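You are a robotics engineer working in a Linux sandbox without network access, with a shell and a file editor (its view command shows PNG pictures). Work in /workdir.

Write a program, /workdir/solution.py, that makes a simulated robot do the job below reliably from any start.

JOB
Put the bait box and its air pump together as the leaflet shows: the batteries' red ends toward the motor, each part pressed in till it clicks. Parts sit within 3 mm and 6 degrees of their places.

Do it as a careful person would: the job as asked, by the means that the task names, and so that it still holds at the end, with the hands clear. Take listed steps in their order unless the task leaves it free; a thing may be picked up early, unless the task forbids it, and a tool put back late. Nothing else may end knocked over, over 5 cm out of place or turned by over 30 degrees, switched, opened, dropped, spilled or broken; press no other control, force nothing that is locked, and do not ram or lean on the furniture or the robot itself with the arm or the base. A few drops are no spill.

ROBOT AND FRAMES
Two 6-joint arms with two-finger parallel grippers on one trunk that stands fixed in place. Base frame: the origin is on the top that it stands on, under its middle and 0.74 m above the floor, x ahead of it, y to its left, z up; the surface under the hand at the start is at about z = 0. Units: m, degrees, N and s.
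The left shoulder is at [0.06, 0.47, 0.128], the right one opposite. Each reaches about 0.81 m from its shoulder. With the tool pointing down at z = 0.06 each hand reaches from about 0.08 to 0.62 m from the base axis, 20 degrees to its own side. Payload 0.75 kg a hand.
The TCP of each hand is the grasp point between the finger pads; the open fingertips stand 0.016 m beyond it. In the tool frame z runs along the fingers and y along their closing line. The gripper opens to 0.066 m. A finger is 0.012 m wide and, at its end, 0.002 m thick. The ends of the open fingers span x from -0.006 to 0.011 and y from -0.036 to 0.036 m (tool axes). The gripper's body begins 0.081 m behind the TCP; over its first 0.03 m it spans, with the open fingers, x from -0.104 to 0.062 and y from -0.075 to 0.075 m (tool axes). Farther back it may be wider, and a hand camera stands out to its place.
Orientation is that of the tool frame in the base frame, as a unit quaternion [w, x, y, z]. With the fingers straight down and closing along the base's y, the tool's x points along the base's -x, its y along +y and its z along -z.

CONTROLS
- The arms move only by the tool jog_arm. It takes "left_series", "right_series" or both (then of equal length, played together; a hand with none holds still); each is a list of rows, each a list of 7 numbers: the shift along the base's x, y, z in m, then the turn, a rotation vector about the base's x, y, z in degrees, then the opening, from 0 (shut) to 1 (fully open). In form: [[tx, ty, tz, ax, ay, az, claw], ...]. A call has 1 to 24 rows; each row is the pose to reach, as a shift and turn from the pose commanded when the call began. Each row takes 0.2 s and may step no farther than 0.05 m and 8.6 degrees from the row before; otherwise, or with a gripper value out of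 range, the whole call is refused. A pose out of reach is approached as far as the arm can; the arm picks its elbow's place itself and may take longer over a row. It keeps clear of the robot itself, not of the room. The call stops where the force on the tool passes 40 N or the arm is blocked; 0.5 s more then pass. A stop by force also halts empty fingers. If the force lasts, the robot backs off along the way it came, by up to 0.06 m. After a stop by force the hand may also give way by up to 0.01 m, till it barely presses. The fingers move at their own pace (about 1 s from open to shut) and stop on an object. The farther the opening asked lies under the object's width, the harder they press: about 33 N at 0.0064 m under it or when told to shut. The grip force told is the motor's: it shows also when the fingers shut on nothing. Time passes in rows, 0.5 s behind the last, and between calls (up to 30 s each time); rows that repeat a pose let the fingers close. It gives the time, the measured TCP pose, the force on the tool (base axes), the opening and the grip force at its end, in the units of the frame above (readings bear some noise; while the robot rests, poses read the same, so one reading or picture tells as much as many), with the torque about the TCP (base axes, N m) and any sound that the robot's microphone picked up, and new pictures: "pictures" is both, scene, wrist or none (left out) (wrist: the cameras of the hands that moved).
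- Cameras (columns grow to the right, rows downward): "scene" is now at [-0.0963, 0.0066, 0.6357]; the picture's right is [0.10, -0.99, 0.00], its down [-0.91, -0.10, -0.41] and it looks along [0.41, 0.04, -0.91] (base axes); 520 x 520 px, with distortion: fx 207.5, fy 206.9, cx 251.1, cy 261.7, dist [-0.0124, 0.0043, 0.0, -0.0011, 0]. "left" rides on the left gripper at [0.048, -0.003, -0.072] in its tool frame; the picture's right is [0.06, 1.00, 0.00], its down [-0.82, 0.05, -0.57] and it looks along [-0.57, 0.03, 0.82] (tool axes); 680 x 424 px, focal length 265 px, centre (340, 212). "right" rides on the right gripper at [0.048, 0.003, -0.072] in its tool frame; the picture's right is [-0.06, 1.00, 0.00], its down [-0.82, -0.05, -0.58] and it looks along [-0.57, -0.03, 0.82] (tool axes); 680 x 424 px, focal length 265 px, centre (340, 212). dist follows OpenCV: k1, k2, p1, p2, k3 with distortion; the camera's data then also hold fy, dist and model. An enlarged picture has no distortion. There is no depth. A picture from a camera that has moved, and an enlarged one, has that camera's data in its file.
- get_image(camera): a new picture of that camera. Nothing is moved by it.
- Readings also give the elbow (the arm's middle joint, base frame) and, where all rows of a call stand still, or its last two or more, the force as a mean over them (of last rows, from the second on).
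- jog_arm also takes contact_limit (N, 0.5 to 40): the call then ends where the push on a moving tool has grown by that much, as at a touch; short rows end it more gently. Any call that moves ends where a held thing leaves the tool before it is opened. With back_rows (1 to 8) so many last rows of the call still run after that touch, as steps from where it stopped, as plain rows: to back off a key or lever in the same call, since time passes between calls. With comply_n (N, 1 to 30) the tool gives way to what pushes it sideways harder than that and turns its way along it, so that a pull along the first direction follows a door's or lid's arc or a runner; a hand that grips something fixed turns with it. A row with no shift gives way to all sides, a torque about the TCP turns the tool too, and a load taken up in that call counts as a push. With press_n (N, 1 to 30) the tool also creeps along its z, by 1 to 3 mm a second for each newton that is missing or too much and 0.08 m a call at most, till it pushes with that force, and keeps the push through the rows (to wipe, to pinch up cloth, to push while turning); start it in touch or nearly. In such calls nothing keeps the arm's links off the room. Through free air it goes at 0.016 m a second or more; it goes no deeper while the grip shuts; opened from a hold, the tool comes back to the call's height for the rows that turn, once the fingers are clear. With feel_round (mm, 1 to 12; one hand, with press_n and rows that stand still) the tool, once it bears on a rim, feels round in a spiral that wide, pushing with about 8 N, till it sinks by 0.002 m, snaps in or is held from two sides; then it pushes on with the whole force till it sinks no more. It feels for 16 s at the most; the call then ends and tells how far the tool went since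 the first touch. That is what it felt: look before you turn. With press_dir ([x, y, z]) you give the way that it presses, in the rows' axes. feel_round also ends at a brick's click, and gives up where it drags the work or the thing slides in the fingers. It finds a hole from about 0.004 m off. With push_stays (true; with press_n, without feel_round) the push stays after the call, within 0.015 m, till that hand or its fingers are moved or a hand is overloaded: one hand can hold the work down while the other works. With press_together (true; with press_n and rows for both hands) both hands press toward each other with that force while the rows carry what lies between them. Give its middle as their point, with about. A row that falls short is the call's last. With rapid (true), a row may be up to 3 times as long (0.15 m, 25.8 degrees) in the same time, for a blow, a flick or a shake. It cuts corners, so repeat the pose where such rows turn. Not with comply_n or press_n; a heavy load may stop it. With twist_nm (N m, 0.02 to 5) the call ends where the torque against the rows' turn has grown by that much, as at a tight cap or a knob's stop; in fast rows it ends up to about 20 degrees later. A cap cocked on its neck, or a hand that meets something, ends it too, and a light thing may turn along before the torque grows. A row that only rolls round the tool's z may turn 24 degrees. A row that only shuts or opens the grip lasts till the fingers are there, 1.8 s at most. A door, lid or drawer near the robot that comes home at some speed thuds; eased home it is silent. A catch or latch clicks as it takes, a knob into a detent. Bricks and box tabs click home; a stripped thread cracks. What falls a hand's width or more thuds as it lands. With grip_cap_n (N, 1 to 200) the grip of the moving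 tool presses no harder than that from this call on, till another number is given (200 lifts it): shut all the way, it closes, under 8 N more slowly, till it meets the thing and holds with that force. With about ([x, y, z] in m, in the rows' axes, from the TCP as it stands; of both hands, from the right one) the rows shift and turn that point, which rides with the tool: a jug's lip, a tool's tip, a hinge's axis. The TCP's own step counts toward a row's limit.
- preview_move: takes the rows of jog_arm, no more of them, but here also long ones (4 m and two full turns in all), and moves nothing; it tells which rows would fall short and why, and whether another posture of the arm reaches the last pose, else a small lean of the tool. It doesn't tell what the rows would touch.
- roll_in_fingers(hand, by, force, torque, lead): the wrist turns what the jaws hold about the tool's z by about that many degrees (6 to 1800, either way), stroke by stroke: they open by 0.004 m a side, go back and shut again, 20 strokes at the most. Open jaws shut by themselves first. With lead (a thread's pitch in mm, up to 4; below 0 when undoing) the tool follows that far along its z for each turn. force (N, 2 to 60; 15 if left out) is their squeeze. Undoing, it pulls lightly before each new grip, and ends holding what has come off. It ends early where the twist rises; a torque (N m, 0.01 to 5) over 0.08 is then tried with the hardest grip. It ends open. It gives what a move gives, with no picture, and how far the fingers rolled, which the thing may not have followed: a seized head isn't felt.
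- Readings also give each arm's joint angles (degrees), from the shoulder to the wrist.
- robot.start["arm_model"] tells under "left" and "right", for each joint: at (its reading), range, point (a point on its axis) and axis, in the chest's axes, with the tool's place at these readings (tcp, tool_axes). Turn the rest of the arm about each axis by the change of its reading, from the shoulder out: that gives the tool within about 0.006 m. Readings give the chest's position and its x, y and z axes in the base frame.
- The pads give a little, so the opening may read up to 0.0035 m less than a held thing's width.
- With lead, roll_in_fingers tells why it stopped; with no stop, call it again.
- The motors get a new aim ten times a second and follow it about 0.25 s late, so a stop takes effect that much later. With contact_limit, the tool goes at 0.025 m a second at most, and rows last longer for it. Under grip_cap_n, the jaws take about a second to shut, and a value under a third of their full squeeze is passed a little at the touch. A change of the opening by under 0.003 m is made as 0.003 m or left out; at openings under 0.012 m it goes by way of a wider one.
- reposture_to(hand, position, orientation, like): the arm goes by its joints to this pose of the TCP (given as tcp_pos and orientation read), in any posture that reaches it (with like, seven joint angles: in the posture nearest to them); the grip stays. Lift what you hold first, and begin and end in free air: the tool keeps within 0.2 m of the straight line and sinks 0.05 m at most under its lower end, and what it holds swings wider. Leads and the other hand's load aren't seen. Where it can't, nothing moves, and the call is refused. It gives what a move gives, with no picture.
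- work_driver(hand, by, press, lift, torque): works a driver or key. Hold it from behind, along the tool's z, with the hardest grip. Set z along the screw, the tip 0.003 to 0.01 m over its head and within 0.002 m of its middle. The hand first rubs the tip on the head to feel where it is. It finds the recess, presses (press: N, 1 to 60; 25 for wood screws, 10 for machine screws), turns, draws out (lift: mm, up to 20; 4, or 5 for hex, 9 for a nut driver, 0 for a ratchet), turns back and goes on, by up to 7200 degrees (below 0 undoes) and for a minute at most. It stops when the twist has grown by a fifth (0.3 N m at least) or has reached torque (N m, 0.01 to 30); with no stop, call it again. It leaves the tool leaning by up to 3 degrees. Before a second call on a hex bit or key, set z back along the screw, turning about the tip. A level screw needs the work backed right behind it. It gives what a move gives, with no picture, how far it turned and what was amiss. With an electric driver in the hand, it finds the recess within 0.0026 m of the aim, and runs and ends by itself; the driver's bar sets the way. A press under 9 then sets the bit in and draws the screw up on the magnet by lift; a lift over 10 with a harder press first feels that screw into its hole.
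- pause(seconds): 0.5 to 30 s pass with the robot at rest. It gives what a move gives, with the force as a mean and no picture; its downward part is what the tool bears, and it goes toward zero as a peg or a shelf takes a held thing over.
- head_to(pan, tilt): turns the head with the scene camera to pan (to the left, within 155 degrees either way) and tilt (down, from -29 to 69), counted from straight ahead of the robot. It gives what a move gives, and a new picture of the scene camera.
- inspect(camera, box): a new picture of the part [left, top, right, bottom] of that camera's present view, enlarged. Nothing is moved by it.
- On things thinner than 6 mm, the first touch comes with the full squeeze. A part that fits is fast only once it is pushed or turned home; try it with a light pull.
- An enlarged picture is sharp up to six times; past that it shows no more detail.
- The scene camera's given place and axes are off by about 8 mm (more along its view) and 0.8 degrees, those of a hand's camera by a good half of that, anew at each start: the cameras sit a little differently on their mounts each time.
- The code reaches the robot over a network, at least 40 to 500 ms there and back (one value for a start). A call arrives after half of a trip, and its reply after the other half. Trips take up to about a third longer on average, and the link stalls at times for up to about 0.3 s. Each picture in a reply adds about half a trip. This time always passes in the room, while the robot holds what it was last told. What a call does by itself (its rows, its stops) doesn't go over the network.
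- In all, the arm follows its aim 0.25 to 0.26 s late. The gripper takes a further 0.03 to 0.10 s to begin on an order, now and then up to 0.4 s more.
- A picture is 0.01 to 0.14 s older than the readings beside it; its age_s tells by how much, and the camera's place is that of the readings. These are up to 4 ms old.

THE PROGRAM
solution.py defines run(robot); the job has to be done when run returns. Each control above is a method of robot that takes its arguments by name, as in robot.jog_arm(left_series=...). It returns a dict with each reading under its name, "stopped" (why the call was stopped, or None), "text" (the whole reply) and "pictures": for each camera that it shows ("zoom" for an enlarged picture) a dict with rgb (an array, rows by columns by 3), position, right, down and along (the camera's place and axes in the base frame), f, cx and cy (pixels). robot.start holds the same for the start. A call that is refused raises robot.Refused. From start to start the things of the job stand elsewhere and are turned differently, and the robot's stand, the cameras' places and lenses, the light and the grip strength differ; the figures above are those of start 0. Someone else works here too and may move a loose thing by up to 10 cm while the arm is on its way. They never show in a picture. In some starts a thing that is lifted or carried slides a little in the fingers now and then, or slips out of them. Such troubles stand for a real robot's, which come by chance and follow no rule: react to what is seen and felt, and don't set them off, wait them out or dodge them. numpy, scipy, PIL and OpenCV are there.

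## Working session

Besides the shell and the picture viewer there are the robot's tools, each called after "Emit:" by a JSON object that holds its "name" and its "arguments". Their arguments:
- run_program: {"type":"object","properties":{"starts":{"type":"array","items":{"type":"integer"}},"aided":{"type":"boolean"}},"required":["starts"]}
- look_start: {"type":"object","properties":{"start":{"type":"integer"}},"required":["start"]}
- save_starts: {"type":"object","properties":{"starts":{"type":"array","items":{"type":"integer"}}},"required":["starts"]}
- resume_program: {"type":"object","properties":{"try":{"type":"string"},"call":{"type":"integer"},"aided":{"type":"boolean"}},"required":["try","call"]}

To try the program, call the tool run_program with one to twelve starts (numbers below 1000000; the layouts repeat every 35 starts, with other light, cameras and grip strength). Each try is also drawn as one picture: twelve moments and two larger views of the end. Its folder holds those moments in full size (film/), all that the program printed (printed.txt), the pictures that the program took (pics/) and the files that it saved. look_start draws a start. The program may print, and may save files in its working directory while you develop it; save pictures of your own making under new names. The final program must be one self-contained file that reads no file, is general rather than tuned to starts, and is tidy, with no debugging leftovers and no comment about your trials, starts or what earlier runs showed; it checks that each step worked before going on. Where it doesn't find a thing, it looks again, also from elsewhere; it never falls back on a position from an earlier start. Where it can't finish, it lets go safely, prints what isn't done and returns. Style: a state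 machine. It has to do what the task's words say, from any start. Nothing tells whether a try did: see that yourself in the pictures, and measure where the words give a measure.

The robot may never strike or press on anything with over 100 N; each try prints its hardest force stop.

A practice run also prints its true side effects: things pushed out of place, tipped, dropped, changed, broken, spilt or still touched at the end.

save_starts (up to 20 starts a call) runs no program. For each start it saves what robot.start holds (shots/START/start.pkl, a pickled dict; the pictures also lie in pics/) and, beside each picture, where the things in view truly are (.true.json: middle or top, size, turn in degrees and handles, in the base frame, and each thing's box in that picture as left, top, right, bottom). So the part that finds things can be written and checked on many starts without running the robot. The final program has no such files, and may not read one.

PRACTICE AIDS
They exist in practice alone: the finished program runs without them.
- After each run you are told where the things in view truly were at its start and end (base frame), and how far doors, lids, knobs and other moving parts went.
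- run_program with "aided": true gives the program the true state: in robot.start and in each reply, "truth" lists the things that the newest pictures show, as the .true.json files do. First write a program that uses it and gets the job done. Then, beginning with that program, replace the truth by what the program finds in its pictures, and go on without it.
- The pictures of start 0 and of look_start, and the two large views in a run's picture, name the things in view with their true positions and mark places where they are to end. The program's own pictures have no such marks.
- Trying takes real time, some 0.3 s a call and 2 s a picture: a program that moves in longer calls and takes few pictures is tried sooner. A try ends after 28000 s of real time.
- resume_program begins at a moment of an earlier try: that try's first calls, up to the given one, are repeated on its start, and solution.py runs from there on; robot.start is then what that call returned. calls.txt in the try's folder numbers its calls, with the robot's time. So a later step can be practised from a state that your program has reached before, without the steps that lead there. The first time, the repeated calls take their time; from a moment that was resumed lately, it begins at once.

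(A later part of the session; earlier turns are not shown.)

```bash
cd /workdir && cat ex/hook.py ex/e8.py ex/rev.py ex/dev.py ex/plan_test.py ex/plan_test2.py mont.py lay.py
```

```text
# ===== development hooks
import pickle, time, builtins, traceback
np.set_printoptions(precision=2, suppress=True, linewidth=220)
U = np.r_[[MM] * 3, [DEG] * 3]
NAMES = {'bait box': 'box', 'bait box lid': 'lid', 'air pump': 'pump', 'battery': 'battery', 'battery cover': 'cover', 'air pipe': 'pipe', 'hatch plug': 'plug'}
DEV = dict(n=0, calls=0, truth=None, notes=[])
def log(*a):
    with open('log.txt', 'a') as f: builtins.print(*a, file=f)
def print(*a):
    log(*a); builtins.print(*a)
def rest(name, t):
    c = np.array(t['centre']); R = turn(t['yaw'] * DEG * Z)
    if name == 'pump': R = R @ turn(90 * DEG * X); return pose(c - R @ [0, 0, 0.0275], R)
    if name == 'battery': return pose(c, R)
    if name == 'pipe': R = R @ turn(-3 * DEG * X); return pose(c - R @ [0, 0.0325, 0.07], R)
    return pose(c * [1, 1, 0], R)
def overlay(view, bodies, others=()):
    im = view.rgb.copy()
    for b in bodies:
        e = visible_edges(view, [b], [o for o in [*bodies, *others] if o is not b])
        if len(e.points) == 0: continue
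        pix, out, sc = e.projected(); off, s = e.candidates(5)
        ok = ((np.abs(off) < 2.2 * np.hypot(.5, .2 * MM * sc)[:, None]) & (s > .15)).any(1)
        for p, k in zip(pix, ok): cv2.circle(im, tuple(np.rint(p * 8).astype(int)), 8, (0, 255, 255) if k else (255, 0, 255), -1, cv2.LINE_AA, 3)
    return im
_fit = fit
def fit(bodies, frame, prior, *a, **k):
    r = _fit(bodies, frame, prior, *a, **k); d = difference(r.frame, frame)
    DEV['fit'] = '%.2f/%d d%.1f,%.1f x%d' % (r.share, r.length / MM, norm(d[:3]) / MM, norm(d[3:]) / DEG, d @ prior @ d); return r
_measure = Rig.measure
def measure(self, link, body, *a, **k):
    r = _measure(self, link, body, *a, **k)
    if r is not None: DEV['notes'].append('%s%s %s' % ('' if r else 'NO-', body.name[:4], DEV['fit']))
    return r
Rig.measure = measure
def dump(self, view):
    DEV['n'] += 1; view.frame = view.camera.frame
    cam = next((a.side for a in self.rig.arms if a.camera is view.camera), 'scene')
    log('  look %d %s:' % (DEV['n'], cam), '; '.join(DEV['notes'])); DEV['notes'] = []
    shown = [t for t in self.things if t.found]
    cv2.imwrite('o%03d.jpg' % DEV['n'], overlay(view, [t.body for t in shown], FIXTURES)[..., ::-1], [1, 88])
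    pickle.dump(dict(rgb=cv2.imencode('.png', view.rgb)[1], focal=view.focal, centre=view.centre, frame=view.frame, masked=cv2.imencode('.png', view.masked)[1], cam=cam, things=[(t.name, t.frame) for t in shown],
                     tools={a.side: (a.tool.frame, a.read('grip_width')) for a in self.rig.arms}, robot=[(b.name, b.frame) for b in view.robot], truth=DEV['truth']), open('o%03d.pkl' % DEV['n'], 'wb'))
_study = Cell.study
def study(self, view, *a, **k):
    fits = _study(self, view, *a, **k); dump(self, view); return fits
Cell.study = study
_call = Rig.call
def call(self, control, **arguments):
    reply = _call(self, control, **arguments); DEV['calls'] += 1
    if reply.get('truth'): DEV['truth'] = reply['truth']
    extra = {k: v for k, v in reply.items() if k not in self.robot.start and k not in ('truth',) and 'allow a turn' not in k and 'mean force' not in k}
    opts = {k: v for k, v in arguments.items() if not k.endswith('_series') and k not in ('camera', 'box')}
    if control == 'jog_arm' and (extra or reply['stopped'] or opts):
        side = 'left' if 'left_series' in arguments else 'right'
        log('  call %d t%.0f' % (DEV['calls'], reply['clock']), {k: np.round(v, 2).tolist() for k, v in opts.items()}, 'stopped:', reply['stopped'], extra, 'F', reply[side + '_force'], 'w', reply[side + '_grip_width'])
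    if any(w in reply['text'].lower() for w in ('click', 'sound', 'thud', 'heard', 'feel', 'felt')): log('  TEXT', repr(reply['text'][:1500]))
    return reply
Rig.call = call
_settle = Arm.settle
def settle(self, goal, *a, **k):
    n = DEV['calls']; e0 = difference(self.tool.frame, goal) / U; r = _settle(self, goal, *a, **k)
    log('  settle', r, DEV['calls'] - n, e0.round(1), '->', (difference(self.tool.frame, goal) / U).round(1)); return r
Arm.settle = settle
def show_truth():
    log('  TRUTH', '; '.join('%s %s y%d t%d' % (t['name'], np.round(np.array(t['centre']) / MM).astype(int), t['yaw'], t['tilt']) for t in DEV['truth'] or [] if t['name'] in NAMES))
def aided_init(cell, truth):
    free = list(cell.things)
    for t in truth:
        R = turn(t['yaw'] * DEG * Z); c = np.array(t['centre']) * [1, 1, 0]
        if t['name'] in NAMES: name = NAMES[t['name']]; f = rest(name, t)
        elif t['name'] == 'parts stand': name, f = 'stand', pose(c + R @ [.05, 0, 0], R)
        elif 'leaflet' in t['name']: name, f = 'leaflet', pose(c - R @ [0, .096, 0], R)
        else: continue
        thing = next(x for x in free if x.name == name); free.remove(thing)
        thing.hang(None, f, ON_TABLE + (spread(1 * MM, 2 * DEG) if name == 'pipe' else 0)); thing.found = True

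ENTRIES = {'lid': [7], 'pump': [4], 'battery': [20], 'cover': [34], 'pipe': [71, 11], 'plug': [8]}
def take(cell, thing, tr):
    arm, hold = tr.arm, tr.hold
    print('TAKE', thing.name, arm.side, 'cost %.1f' % tr.cost, 'call', DEV['calls'], (thing.frame @ hold.frame)[:3, 2], 'hold', HOLDS[thing.name].index(hold))
    cell.travel(arm, thing.frame @ hold.frame @ STAND_OFF); cell.look(arm)
    arm.grip(hold.opening)
    arm.move(thing.frame @ hold.frame @ pose(-0.034 * Z)); cell.look(arm)
    arm.settle(thing.frame @ hold.frame @ pose(-0.02 * Z), sideways=1.5 * MM, angle=1 * DEG)
    arm.settle(thing.frame @ hold.frame, sideways=1 * MM, upright=1.5 * MM, angle=1 * DEG)
    arm.grip(0); log('  width', arm.read('grip_width'), arm.read('gripper_force'), arm.read('force'))
    thing.hang(arm.tool, inverse(arm.tool.frame) @ thing.frame, IN_HAND); arm.load = thing
    up = thing.frame[:3, 2] if thing.name == 'pipe' else Z
    arm.move(shifted(arm.tool.frame, LIFT_OUT.get(thing.name, LIFT) * up), pace=0.01); cell.look(arm)
    log('  in hand', difference(thing.place, inverse(hold.frame)) / U, arm.read('grip_width'), arm.read('force'))
    if abs(arm.read('grip_width') - hold.width) > 0.006: raise Trouble('not held')
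def let_go(cell, arm, tr, parent, cov):
    thing = arm.load; f = thing.frame
    arm.grip(tr.hold.width + 0.012); arm.load = None
    thing.hang(parent, inverse(parent.frame) @ f if parent else f, cov)
    arm.move(arm.tool.frame @ STAND_OFF); arm.grip(OPEN); cell.look(arm)
def put(cell, thing, tr):
    arm = tr.arm; tool = lambda rise: shifted(tr.goal, rise * Z) @ inverse(thing.place)
    print('PUT', thing.name, 'call', DEV['calls'])
    cell.travel(arm, tool(LIFT)); cell.look(arm); cell.look_from_above(thing)
    arm.settle(tool(0.008), sideways=2 * MM, angle=1 * DEG)
    arm.jog([arm.reading] * 6, press_n=3, press_dir=[0, 0, -1]); log('  down', difference(thing.frame, tr.goal) / U)
    let_go(cell, arm, tr, None, ON_TABLE + spread(2 * MM, 2 * DEG))
    log('  put', difference(thing.frame, tr.goal) / U); show_truth()
def insert(cell, thing, tr, parent, seat):
    arm = tr.arm; box = cell.things[0]
    tool = lambda rise: shifted(parent.frame @ seat, rise * Z) @ inverse(thing.place)
    off = lambda: difference(inverse(parent.frame) @ thing.frame, seat) / U
    print('INSERT', thing.name, 'call', DEV['calls'])
    cell.travel(arm, tool(LIFT_IN.get(thing.name, LIFT) + 0.015)); cell.look(arm); cell.look_from_above(thing, box)
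    for entry in ENTRIES[thing.name]:
        arm.settle(tool(entry * MM + 0.012), sideways=1 * MM); cell.look(arm); cell.look_from_above(thing, box)
        arm.settle(tool(entry * MM + 0.004), upright=2 * MM); log('  above', off())
    for f in (4, 8, 14, 20, 28):
        r = arm.jog([arm.reading] * 6, press_n=f, press_dir=[0, 0, -1]); log('  pressed', f, off())
        if 'click' in r['text']: print('CLICK', f); break
    box.loosen(JOSTLED); thing.loosen(IN_HAND); cell.look(arm); log('  seen', off())
    let_go(cell, arm, tr, parent, spread(1.5 * MM, 1.5 * DEG)); cell.look_from_above(thing, box); print('  left', off()); show_truth()
def start(robot):
    cell = Cell(robot); rig = cell.rig
    for arm in rig.arms: cell.park(arm)
    rig.turn_head(0, 58); aided_init(cell, DEV['truth']); show_truth()
    cell.look_from_above(*cell.things[:2]); cell.look_from_above(cell.things[0], cell.things[2], *cell.named('pipe'))
    for arm in rig.arms: cell.calibrate(arm); cell.park(arm)
    for arm in rig.arms: log(arm.side, [round(float(turn_vector(j.place[:3, :3]) @ a / DEG), 1) for j, a in zip(arm.joints, Kinematics.AXES)])
    return cell
def run(robot):
    cell = start(robot); rig = cell.rig; box = cell.things[0]; last = [None]
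    def use(arm):
        if last[0] and last[0] is not arm: cell.park(last[0])
        last[0] = arm
    try:
        tr, lid_seat = best_site(rig.arms, box.frame, [(t.name, t.frame) for t in cell.things if t.name in SEATS], cell.bodies(box))
        if tr.arm: use(tr.arm); take(cell, box, tr); put(cell, box, tr)
        for name, (parent_name, choices) in SEATS.items():
            parent = cell.named(parent_name)[0]
            for thing, ss in zip(cell.named(name), choices):
                ss = [lid_seat] if name == 'lid' else list(ss)
                for _ in range(4):
                    goals = [parent.frame @ s for s in ss]
                    tr = next_transfer(rig.arms, name, thing.frame, goals, cell.bodies(thing))
                    if not tr.arm: print('NO PLAN', name); break
                    use(tr.arm); take(cell, thing, tr)
                    k = [i for i, g in enumerate(goals) if g is tr.goal]
                    if k: insert(cell, thing, tr, parent, ss[k[0]]); break
                    put(cell, thing, tr)
        use(None)
    except Exception:
        print(traceback.format_exc())
# helpers to replay stored looks
exec(open('/workdir/ex/dev.py').read())
class Cam:
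    def __init__(s,f): s.frame=f
def stored(path):
    o=pickle.load(open(path,'rb')); dec=lambda a: cv2.imdecode(a,-1) if a.ndim<=2 and a.shape[-1]!=680 and a.shape[-1]!=520 else a
    v=View(dict(rgb=dec(o['rgb']),f=o['focal'],cx=o['centre'][0]+.5,cy=o['centre'][1]+.5),Cam(o['frame'])); v.masked=dec(o['masked'])
    B=[Body(n,SHAPES[n],f) for n,f in o['things']]
    return v,B,o
def overlay(view, bodies, others=(),k=1):
    im = cv2.resize(view.rgb,None,fx=k,fy=k,interpolation=cv2.INTER_CUBIC)
    for b in bodies:
        e = visible_edges(view, [b], [o for o in [*bodies, *others] if o is not b])
        if len(e.points) == 0: continue
        pix, out, sc = e.projected(); off, s = e.candidates(5)
        ok = ((np.abs(off) < 2.2 * np.hypot(.5, .2 * MM * sc)[:, None]) & (s > .15)).any(1)
        for p, g in zip(pix, ok): cv2.circle(im, tuple(np.rint(((p+.5)*k-.5) * 8).astype(int)), 10, (0, 255, 255) if g else (255, 0, 255), -1, cv2.LINE_AA, 3)
    return im
import pickle,json,time,glob,sys,os
os.chdir('/workdir')
for f in sorted(glob.glob('src/[a-z]_*.py')): exec(compile(open(f).read(),f,'exec'))
_d=open('ex/dims.py').read(); exec(_d[_d.index('def rest'):_d.index('P0.update')]); exec(open('ex/opt.py').read())
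np.set_printoptions(precision=2,suppress=True,linewidth=200)
U=np.r_[[MM]*3,[DEG]*3]
def toolof(st,h):
    q=st[h+'_orientation']; return pose(st[h+'_tcp_pos'],Rotation.from_quat([*q[1:],q[0]]).as_matrix())
def finger_mask(v,tool,w):
    m=np.zeros(v.rgb.shape[:2],np.uint8)
    for s in (1,-1):
        for h in Finger(s,w).hulls:
            cv2.fillConvexPoly(m,cv2.convexHull(np.clip(v.project(carry(tool,h))[0],-9e3,9e3).astype(np.int32)),1)
    return cv2.dilate(m,np.ones((7,7),np.uint8))>0

def information(a,b): return np.linalg.inv(spread(a,b))
exec(open('/workdir/ex/dev.py').read())
class Fake:
    def __init__(s,st): s.start=st
def world(s):
    st=pickle.load(open(f'shots/{s}/start.pkl','rb')); T=json.load(open(f'shots/{s}/pics/000_scene.true.json'))['things']
    B=[]
    for t in T:
        if t['name'] in NAMES: B.append(Body(NAMES[t['name']],SHAPES[NAMES[t['name']]],rest(NAMES[t['name']],t)))
        if t['name']=='parts stand': R=turn(t['yaw']*DEG*Z); B.append(Body('stand',SHAPES['stand'],pose(np.array(t['centre'])*[1,1,0]+R@[.05,0,0],R)))
        if 'leaflet' in t['name']: R=turn(t['yaw']*DEG*Z); B.append(Body('leaflet',SHAPES['leaflet'],pose(np.array(t['centre'])*[1,1,0]-R@[0,.096,0],R)))
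    return Rig(Fake(st)),B
if __name__=='__main__':
  for s in range(25):
    rig,B=world(s); box=[b for b in B if b.name=='box'][0]; out=[]; t0=time.time()
    for yaw in (0,180):
        lid=box.frame@seats(0,0,78,(yaw,))[0]; pump=lid@seats(0,38,14)[0]
        G={'lid':[[lid]],'pump':[[pump]],'battery':[[pump@seats(x,0,23)[0]] for x in (-49.6,5.6)],'cover':[[pump@f for f in seats(-22,0,10,(0,180))]],'pipe':[[lid@seats(61,-28,-57)[0]]],'plug':[[lid@f for f in seats(-52,-26,6,range(0,360,30))]]}
        W=list(B); row=[]
        for name in G:
            for b,goals in zip([b for b in B if b.name==name],G[name]):
                W.remove(b); r=best_transfer(rig.arms,name,b.frame,goals,W+FIXTURES); W.append(b.at(goals[0]))
                row.append('%s %s%4.1f'%(name[:3],r.arm.side[0] if r.arm else '-',r.cost))
        out.append(' '.join(row))
    print('%2d'%s,' | '.join(out),'%.1f'%(time.time()-t0))
__name__='x'; exec(open('/workdir/ex/plan_test.py').read())
for s in range(int(sys.argv[1]),25,2):
    rig,B=world(s); box=[b for b in B if b.name=='box'][0]; t0=time.time()
    W=[b for b in B if b is not box]
    tr,seat=best_site(rig.arms,box.frame,[(b.name,b.frame) for b in B if b.name in SEATS],W+FIXTURES); t1=time.time()-t0
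    W.append(box.at(tr.goal)); F={'box':tr.goal}; lid=tr.goal@seat
    row=['%s'%(tr.arm.side[0] if tr.arm else '-'),'(%.2f,%.2f,%4d)'%(*lid[:2,3],heading(lid)/DEG)]
    for name,(par,choices) in SEATS.items():
        for b,ss in zip([b for b in B if b.name==name],choices):
            goals=[lid] if name=='lid' else [F[par]@x for x in ss]
            W.remove(b); src=b.frame; tag=''
            for i in range(4):
                r=next_transfer(rig.arms,name,src,goals,W+FIXTURES); tag+=r.arm.side[0] if r.arm else '-'
                if i==0: c=r.cost
                if not r.arm or any(r.goal is g for g in goals): break
                src=r.goal
            W.append(b.at(goals[0])); F[name]=goals[0]; row.append('%s %-3s%4.1f'%(name[:3],tag,c))
    print('%2d'%s,' '.join(row),'%.1f %.1f'%(t1,time.time()-t0),flush=True)
import sys
from PIL import Image
def mont(files, out, cols=2, scale=1.0):
    ims=[Image.open(f).convert('RGB') for f in files]
    ims=[i.resize((int(i.width*scale),int(i.height*scale)),Image.LANCZOS) if scale!=1 else i for i in ims]
    w=max(i.width for i in ims);h=max(i.height for i in ims)
    rows=(len(ims)+cols-1)//cols
    M=Image.new('RGB',(w*cols,h*rows))
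    for k,i in enumerate(ims): M.paste(i,((k%cols)*w,(k//cols)*h))
    M.save(out)
if __name__=='__main__':
    mont(sys.argv[4:],sys.argv[1],int(sys.argv[2]),float(sys.argv[3]))
import json,pickle,glob,sys
for s in range(25):
    t=json.load(open(f'shots/{s}/pics/000_scene.true.json'))['things']
    st=pickle.load(open(f'shots/{s}/start.pkl','rb'))
    print(s, st['left_tcp_pos'], st['right_tcp_pos'], st['head pan, tilt'], st['chest position'], st['chest axes'][0], st['pictures']['scene']['position'], st['pictures']['scene']['f'])
    print('    ','; '.join(f"{x['name'].split()[-1][:4]} {x['centre'][0]:.3f},{x['centre'][1]:.3f},{x['centre'][2]:.3f} y{x['yaw']:.0f} t{x['tilt']}" for x in t))
```

View /workdir/start0/pics/000_scene.png

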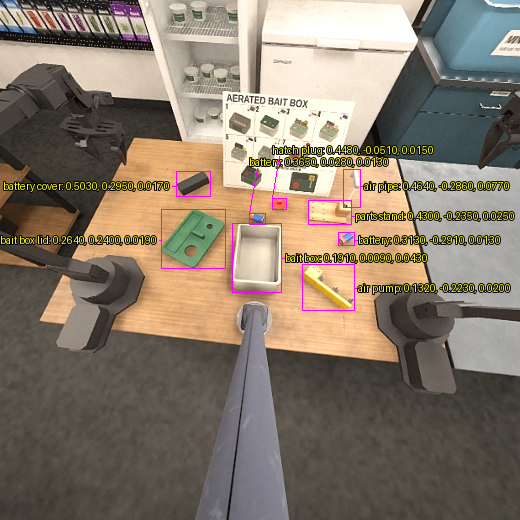

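```bash
cd /workdir && ls runs runs/001* runs/001*/pics runs/002*/pics runs/003*/pics v | head -120
```

```text
runs:
001_start0
004_start0
005_start0
006_start0
007_start0
007_start13
007_start20
008_start0
008_start13
009_start0
010_start24
011_start0
011_start10
011_start15
011_start2
012_start13
012_start2
012_start8

runs/001_start0:
calls.txt
film
film.png
pics
printed.txt
solution.py
z_bat.png
z_box.png
z_cover.png
z_l1.png
z_l2.png
z_l3.png
z_l4.png
z_leaf.png
z_lid.png
z_pump.png
z_stand.png

runs/001_start0/pics:
000_left.json
000_left.png
000_right.json
000_right.png
000_scene.json
000_scene.png
001_zoom.json
001_zoom.png
002_zoom.json
002_zoom.png
003_zoom.json
003_zoom.png
004_zoom.json
004_zoom.png
005_zoom.json
005_zoom.png
006_zoom.json
006_zoom.png
007_zoom.json
007_zoom.png
008_zoom.json
008_zoom.png
009_zoom.json
009_zoom.png
010_zoom.json
010_zoom.png
011_zoom.json
011_zoom.png

v:
a.png
b.png
cols.pngls: cannot access 'runs/002*/pics': No such file or directory
ls: cannot access 'runs/003*/pics': No such file or directory
```

```bash
cd /workdir && cut -c1-260 runs/011_start0/log.txt | head -120
```

```text
  TRUTH bait box [191   9  43] y-178 t0; bait box lid [264 240  19] y-22 t0; air pump [ 132 -223   20] y55 t90; battery [365  28  13] y72 t0; battery [ 313 -291   13] y130 t43; battery cover [503 295  17] y-48 t0; air pipe [ 464 -286   77] y-91 t3; hatch plug 
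  look 1 scene: box 1.00/388 d8.7,0.6 x0; lid 0.98/888 d3.5,0.7 x3; cove 1.00/320 d2.5,0.3 x0; plug 0.98/228 d5.1,0.2 x1; batt 0.86/192 d3.2,0.4 x0
  look 2 scene: box 1.00/384 d3.4,0.1 x0; lid 1.00/64 d0.6,0.0 x0; pump 0.96/708 d2.7,0.4 x0; plug 1.00/232 d3.9,0.1 x1; batt 0.82/184 d3.3,0.1 x0; batt 0.63/144 d3.5,1.0 x0; pipe 0.96/344 d9.7,0.7 x3
  look 3 left: fing 0.91/164 d2.1,0.4 x0; lid 0.96/828 d8.0,2.6 x1; cove 1.00/92 d0.5,0.0 x0; plug 0.92/224 d2.4,0.3 x0; NO-batt 0.55/128 d0.8,0.2 x0; NO-pipe 0.26/100 d1.6,0.2 x1; box 1.00/388 d2.2,0.3 x4
  look 4 left: fing 1.00/180 d0.0,0.0 x0; box 0.99/560 d1.1,0.3 x1; lid 0.98/476 d0.7,0.1 x0; pump 0.87/492 d2.9,0.3 x4; batt 0.76/112 d0.9,0.1 x0; NO-batt 0.46/104 d0.6,0.3 x0; NO-pipe 0.47/112 d2.3,0.3 x3
  look 5 left: fing 0.99/179 d0.0,0.0 x0; box 0.95/164 d0.7,0.1 x0; lid 0.99/340 d0.7,0.1 x0; cove 1.00/336 d1.4,0.3 x1; plug 0.96/88 d0.7,0.1 x0; batt 0.67/152 d0.8,0.2 x0
  look 6 right: fing 1.00/180 d2.7,0.2 x0; pump 0.84/508 d35.7,4.9 x2; cove 1.00/384 d6.9,0.6 x4; plug 0.97/244 d3.7,0.4 x6; NO-batt 0.50/116 d1.5,0.1 x2; batt 0.85/184 d1.4,0.4 x4; box 0.94/268 d4.2,0.1 x5; lid 0.84/192 d2.9,0.1 x2
  look 7 right: fing 0.97/175 d0.0,0.1 x0; box 0.99/552 d3.5,0.4 x3; lid 0.84/680 d3.1,0.4 x4; pump 0.76/476 d1.5,0.1 x5; cove 1.00/108 d5.3,0.2 x12; plug 1.00/176 d1.0,0.1 x3; NO-batt 0.55/128 d1.0,0.0 x0
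  look 8 right: fing 1.00/180 d0.1,0.0 x0; box 0.80/132 d2.0,0.2 x0; plug 1.00/100 d1.4,0.3 x1; batt 0.61/140 d0.3,0.1 x0; batt 0.93/160 d1.1,0.1 x1; pipe 0.93/332 d2.1,0.8 x9
left [-0.4, -0.4, 0.4, 0.5, -1.7, 1.8]
right [0.2, 0.5, -0.7, -2.4, 2.3, -4.4]
TAKE lid left cost 0.0 call 19 [ 0.  0. -1.] hold 1
  look 9 left: lid 0.99/572 d1.0,0.2 x0
  look 10 left: lid 0.99/491 d0.4,0.1 x0
  settle True 1 [ 0.2 -1.7 16.9  0.4  0.  -0.1] -> [-0.5  0.8 -1.9 -0.4  0.1 -0. ]
  settle True 1 [-0.5  0.8 18.1 -0.4  0.1 -0. ] -> [-0.   0.1  0.8 -0.3 -0.   0.2]
  width 0.0133 33.4 [0.5, -1.4, 6.2]
  look 11 left: lid 0.98/373 d1.4,0.6 x0
  in hand [ 1.2  -1.02  0.55  0.24  0.22  0.04] 0.0133 [1.9, -0.9, -9.2]
INSERT lid call 29
  look 12 left: box 0.77/80 d1.1,0.1 x0; lid 0.98/373 d0.1,0.0 x0; plug 0.96/88 d1.3,0.2 x0; batt 0.88/60 d0.5,0.1 x1
  look 13 scene: lid 1.00/237 d3.9,0.2 x3; pump 0.80/50 d1.1,0.0 x0
  settle True 2 [ 2.4 -3.5 44.1  1.9  2.1  0.3] -> [ 0.7  0.4 -0.1 -0.  -0.2 -0.1]
  look 14 left: lid 0.97/368 d0.1,0.0 x0; NO-pump 0.36/20 d0.5,0.0 x0; plug 0.94/176 d2.6,0.1 x2
  look 15 scene: lid 1.00/154 d3.3,0.0 x1
  settle False 8 [ 0.3  0.6  8.1 -0.  -0.2 -0.1] -> [ 0.5 -0.6 -1.8  0.   0.   0.1]
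  above [-0.51  0.6   9.24 -0.04 -0.03  0.09]
  call 46 t65 {'press_n': 4, 'press_dir': [0, 0, -1]} stopped: None {} F [1.0, -3.7, 1.6] w 0.0133
  pressed 4 [-0.33  0.38  1.72  0.28 -0.03 -0.01]
  call 47 t66 {'press_n': 8, 'press_dir': [0, 0, -1]} stopped: None {} F [1.5, -5.0, 10.0] w 0.0133
  pressed 8 [-0.42  0.57  0.58  0.77  0.12 -0.02]
  call 48 t68 {'press_n': 14, 'press_dir': [0, 0, -1]} stopped: None {} F [0.9, -2.5, 15.2] w 0.0133
  pressed 14 [-0.55  1.31  0.35  1.34  0.2  -0.03]
  call 49 t70 {'press_n': 20, 'press_dir': [0, 0, -1]} stopped: None {'heard': 'snap'} F [-0.2, 0.7, 21.6] w 0.0133
  TEXT "clock: 70.1\nleft_tcp_pos: [0.1857, 0.0218, 0.1135]\nleft_orientation: [0.002, 0.683, 0.731, -0.01]\nleft_force: [-0.2, 0.7, 21.6]\nleft_mean force: [0.14, -1.4, 19.7]\nleft_ft_torque: [0.53, 0.12, 0.0]\nleft_grip_width: 0.0133\nleft_gripper_force: 32.
  pressed 20 [-0.74  2.94  0.1   2.07  0.44 -0.04]
  call 50 t72 {'press_n': 28, 'press_dir': [0, 0, -1]} stopped: None {} F [-0.3, -0.7, 30.9] w 0.0133
  pressed 28 [-1.65  5.83 -0.35  3.2   0.6  -0.06]
  look 16 left: lid 0.98/369 d1.5,3.1 x2; pump 0.63/40 d0.3,0.0 x0; plug 0.95/156 d1.8,0.1 x3
  seen [-1.2   4.68 -0.7   0.22  0.04  0.11]
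  look 17 left: NO-box 0.00/0 d0.2,0.1 x0; lid 1.00/578 d2.1,0.1 x0; pump 0.86/508 d0.4,0.0 x0; plug 0.93/112 d1.4,0.1 x0; batt 0.93/108 d0.4,0.1 x1; NO-batt 0.42/96 d0.5,0.1 x0
  look 18 scene: NO-box 0.00/0 d0.0,0.0 x0; lid 1.00/172 d3.6,0.0 x1
  left [-0.98  3.77 -0.34  0.12  0.09  0.05]
  TRUTH bait box [192   6  43] y-178 t0; bait box lid [192   6  97] y-178 t0; air pump [ 132 -223   20] y55 t90; battery [365  28  13] y72 t0; battery [ 313 -291   13] y130 t43; battery cover [503 295  17] y-48 t0; air pipe [ 464 -286   77] y-91 t3; hatch plug
TAKE pump right cost 4.8 call 57 [-0.63  0.45 -0.63] hold 17
  look 19 right: box 0.65/180 d4.0,0.7 x2; lid 0.68/100 d1.8,0.5 x4; pump 0.78/732 d1.1,0.4 x2
  look 20 right: NO-box 0.58/148 d1.5,0.1 x2; lid 0.74/56 d0.9,0.2 x1; pump 0.76/627 d0.7,0.3 x2
  settle True 1 [ 9.1 -3.9 10.6  0.2 -0.1 -0. ] -> [ 1.1  0.6 -0.1  0.1 -0.1  0.1]
  settle True 1 [13.8 -8.5 12.5  0.1 -0.1  0.1] -> [ 0.3 -0.5 -0.9  0.1 -0.2 -0.1]
  width 0.0411 32.9 [-1.2, -2.6, 6.0]
  look 21 right: box 0.68/104 d0.5,0.7 x3; pump 0.75/458 d0.2,0.6 x0
  in hand [-0.67 -0.03 -0.76  0.2  -0.29 -0.09] 0.0411 [-0.8, -0.3, -8.4]
INSERT pump call 68
  look 22 right: lid 0.96/552 d4.1,0.4 x5; pump 0.70/429 d0.3,0.1 x0; batt 0.67/32 d0.3,0.0 x0
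  look 23 scene: NO-box 0.00/0 d0.0,0.0 x0; lid 1.00/386 d2.3,0.1 x1; pump 0.83/567 d4.0,0.3 x5; plug 1.00/122 d1.3,0.0 x0; batt 0.82/164 d1.3,0.1 x0
  settle True 2 [ 1.3 -0.2 44.1 -2.1  0.3  1.5] -> [ 0.4  0.6 -0.3  0.2 -0.2 -0. ]
  look 24 right: lid 0.96/521 d0.6,0.2 x1; pump 0.69/421 d0.2,0.0 x0; batt 0.80/48 d0.2,0.1 x0
  look 25 scene: NO-box 0.00/0 d0.0,0.0 x0; lid 0.99/445 d2.6,0.0 x0; pump 0.83/478 d4.1,0.1 x2; batt 0.82/152 d1.2,0.1 x0
  settle True 2 [ 0.5 -0.1  7.5  0.4 -0.2  0. ] -> [-0.4 -0.2 -0.3  0.1 -0.2 -0.4]
  above [ 0.1   0.56  7.97 -0.11  0.21 -0.37]
  call 79 t119 {'press_n': 4, 'press_dir': [0, 0, -1]} stopped: None {} F [-0.4, -0.9, 8.0] w 0.0411
  pressed 4 [-0.04 -1.72  2.07 -0.58  0.44 -0.21]
  call 80 t121 {'press_n': 8, 'press_dir': [0, 0, -1]} stopped: None {} F [-0.4, -1.8, 10.4] w 0.0411
  pressed 8 [-0.26 -2.91  1.96 -0.95  0.43 -0.19]
  call 81 t123 {'press_n': 14, 'press_dir': [0, 0, -1]} stopped: None {} F [-0.3, -5.2, 16.8] w 0.0411
  pressed 14 [-0.92 -6.55  1.49 -2.11  0.61 -0.28]
  call 82 t124 {'press_n': 20, 'press_dir': [0, 0, -1]} stopped: None {} F [1.0, -7.0, 22.2] w 0.0411
  pressed 20 [-1.62 -9.65  1.51 -3.47  0.75 -0.43]
  call 83 t126 {'press_n': 28, 'press_dir': [0, 0, -1]} stopped: None {} F [1.9, -10.8, 30.4] w 0.0411
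  pressed 28 [ -2.65 -15.59   1.02  -5.44   1.03  -0.49]
  look 26 right: NO-lid 0.96/531 d11.5,0.4 x50; pump 0.74/406 d3.9,5.4 x8
  seen [ -2.35 -11.79   1.07  -0.06   0.66  -0.32]
  call 85 t128 {} stopped: None {'heard': 'snap'} F [-0.2, -6.3, 23.8] w 0.0536
  TEXT "clock: 127.9\nleft_tcp_pos: [0.2984, 0.4684, 0.2968]\nleft_orientation: [-0.003, -0.015, 1.0, -0.003]\nleft_force: [2.1, 0.8, 0.6]\nleft_mean force: [1.4, -0.02, 0.29]\nleft_ft_torque: [0.0, -0.04, 0.02]\nleft_grip_width: 0.0655\nleft_gripper_force: 0.
  look 27 right: NO-box 0.00/0 d0.5,0.2 x0; NO-lid 0.11/37 d4.9,1.6 x9; NO-pump 0.08/60 d4.3,0.4 x3
  look 28 scene: NO-box 0.00/0 d0.0,0.0 x0; NO-lid 0.03/13 d1.2,0.5 x0; NO-pump 0.12/66 d7.9,3.3 x19; batt 0.84/157 d0.1,0.0 x0
  left [ -2.35 -11.79   1.07  -0.06   0.66  -0.32]
  TRUTH bait box [184 -19  43] y-167 t0; bait box lid [184 -19  97] y-167 t0; air pump [192 -56 120] y-167 t0; battery [365  28  13] y72 t0; battery [ 313 -291   13] y130 t43; battery cover [503 295  17] y-48 t0; air pipe [ 464 -286   77] y-91 t3; hatch plug [
NO PLAN battery
TAKE battery right cost 1.7 call 89 [-0.  0. -1.] hold 0
  look 29 right: NO-box 0.70/172 d14.1,9.2 x129; batt 0.77/176 d2.4,0.3 x3
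  look 30 right: NO-box 0.09/16 d6.5,1.0 x15; batt 0.73/155 d0.3,0.1 x0
  settle True 1 [ 2.8  2.2 18.6 -0.1 -0.6  0.3] -> [ 1.1 -0.7 -0.5 -0.2  0.2 -0.1]
  settle True 4 [ 1.1 -0.7 19.5 -0.2  0.2 -0.1] -> [-0.7  0.5 -0.  -0.4  0.1  0.3]
  width 0.0244 33.2 [-2.8, -3.1, 1.8]
  look 31 right: NO-box 0.00/0 d1.4,0.3 x0; batt 0.61/96 d0.7,0.2 x0
  in hand [ 0.07 -0.18 -0.08  0.24 -0.68  0.26] 0.0244 [0.1, -0.2, -7.0]
INSERT battery call 103
  look 32 right: NO-lid 0.07/32 d3.9,0.3 x4; NO-pump 0.03/14 d2.5,1.3 x1; NO-batt 0.53/81 d0.7,0.1 x0
  look 33 scene: NO-box 0.00/0 d0.0,0.0 x0; NO-lid 0.01/6 d0.9,0.1 x0; NO-pump 0.10/38 d2.1,1.7 x1; batt 1.00/119 d0.1,0.0 x0
  settle False 8 [ 6.2  2.  32.8  0.8  0.8  0. ] -> [-0.2  0.6  4.1  0.6 -0.1  0.1]
  look 34 right: NO-lid 0.03/14 d3.0,0.2 x2; NO-pump 0.09/51 d4.9,3.2 x7; NO-batt 0.58/88 d0.6,0.2 x0
  look 35 scene: NO-box 0.00/0 d0.0,0.0 x0; NO-lid 0.02/8 d2.2,0.5 x2; NO-pump 0.04/5 d2.0,0.3 x0; batt 0.95/72 d0.0,0.0 x0
  settle True 2 [-0.2  0.6 12.1  0.6 -0.1  0.1] -> [-0.2  0.  -0.5 -0.1  0.  -0.2]
  above [-0.16  0.07 23.48  0.11 -0.04 -0.23]
  call 119 t168 {'press_n': 4, 'press_dir': [0, 0, -1]} stopped: None {} F [1.9, 6.4, 7.3] w 0.0244
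  pressed 4 [ 0.86 -1.77  9.82 -0.24  0.09 -0.01]
  call 120 t170 {'press_n': 8, 'press_dir': [0, 0, -1]} stopped: None {} F [0.3, 2.5, 6.2] w 0.0244
  pressed 8 [ 2.02 -2.32  2.8  -0.47  0.2   0.17]
  call 121 t172 {'press_n': 14, 'press_dir': [0, 0, -1]} stopped: None {} F [-0.7, 3.1, 18.7] w 0.0244
  pressed 14 [ 2.08 -1.67 -6.84 -0.81  0.31  0.6 ]
  call 122 t174 {'press_n': 20, 'press_dir': [0, 0, -1]} stopped: None {} F [-1.1, 0.5, 23.2] w 0.0244
  pressed 20 [ 2.06 -1.76 -6.87 -1.26  0.55  0.62]
  call 123 t176 {'press_n': 28, 'press_dir': [0, 0, -1]} stopped: None {} F [-0.9, 0.1, 32.8] w 0.0244
  pressed 28 [ 1.01 -4.2  -6.89 -2.16  0.93  0.65]
  look 36 right: NO-lid 0.09/36 d5.6,0.6 x15; NO-pump 0.14/84 d7.6,2.2 x9; NO-batt 0.27/28 d1.4,1.6 x0
  seen [ 1.01 -4.2  -6.89 -2.16  0.93  0.65]
  look 37 right: NO-lid 0.05/30 d2.8,2.9 x5; NO-pump 0.08/72 d5.8,2.2 x8; batt 0.84/115 d6.3,4.7 x8
  look 38 scene: NO-box 0.00/0 d0.0,0.0 x0; NO-lid 0.01/2 d0.3,0.2 x0; NO-pump 0.09/17 d2.4,1.6 x6
  left [ 2.35 -3.64 -7.73 -2.16  1.09  2.71]
  TRUTH bait box [184 -27  43] y-170 t0; bait box lid [184 -27  97] y-170 t0; air pump [191 -65 120] y-170 t0; battery [365  28  13] y72 t0; battery [235 -14 105] y-172 t68; battery cover [503 295  17] y-48 t0; air pipe [ 464 -286   77] y-91 t3; hatch plug [44
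TAKE cover left cost 1.1 call 131 [ 0.17 -0.19 -0.97] hold 5
  look 39 left: cove 1.00/240 d1.6,0.2 x1
  look 40 left: NO-cove 0.00/0 d0.0,0.0 x0
  settle True 1 [ 0.9  3.1 18.1 -0.  -0.7  0.3] -> [ 0.8  0.1 -0.6 -0.2 -0.2 -0. ]
  settle True 7 [-2.6  4.  18.7 -0.2 -0.2 -0. ] -> [-0.9  0.3 -1.   0.2  0.5  0.1]
  width 0.0 25.2 [-2.5, 0.6, -1.0]
  look 41 left: NO-cove 0.00/0 d0.0,0.0 x0
  in hand [ 1.09 -0.38 -0.66  0.18  0.35 -0.26] 0.0 [1.2, -0.5, -7.5]
Traceback (most recent call last):
```

```bash
cd /workdir && python3 mont.py v/a.png 2 1.0 runs/001_start0/z_l1.png runs/001_start0/z_l2.png runs/001_start0/z_l3.png runs/001_start0/z_l4.png && python3 mont.py v/b.png 3 0.8 runs/001_start0/z_lid.png runs/001_start0/z_pump.png runs/001_start0/z_stand.png runs/001_start0/z_cover.png runs/001_start0/z_bat.png runs/001_start0/z_box.png; grep -h -o "preview[^\n]\{0,400\}" runs/*/printed.txt runs/*/log.txt | head; grep -l preview ex/*.py
```

```text
ex/e1.py
```

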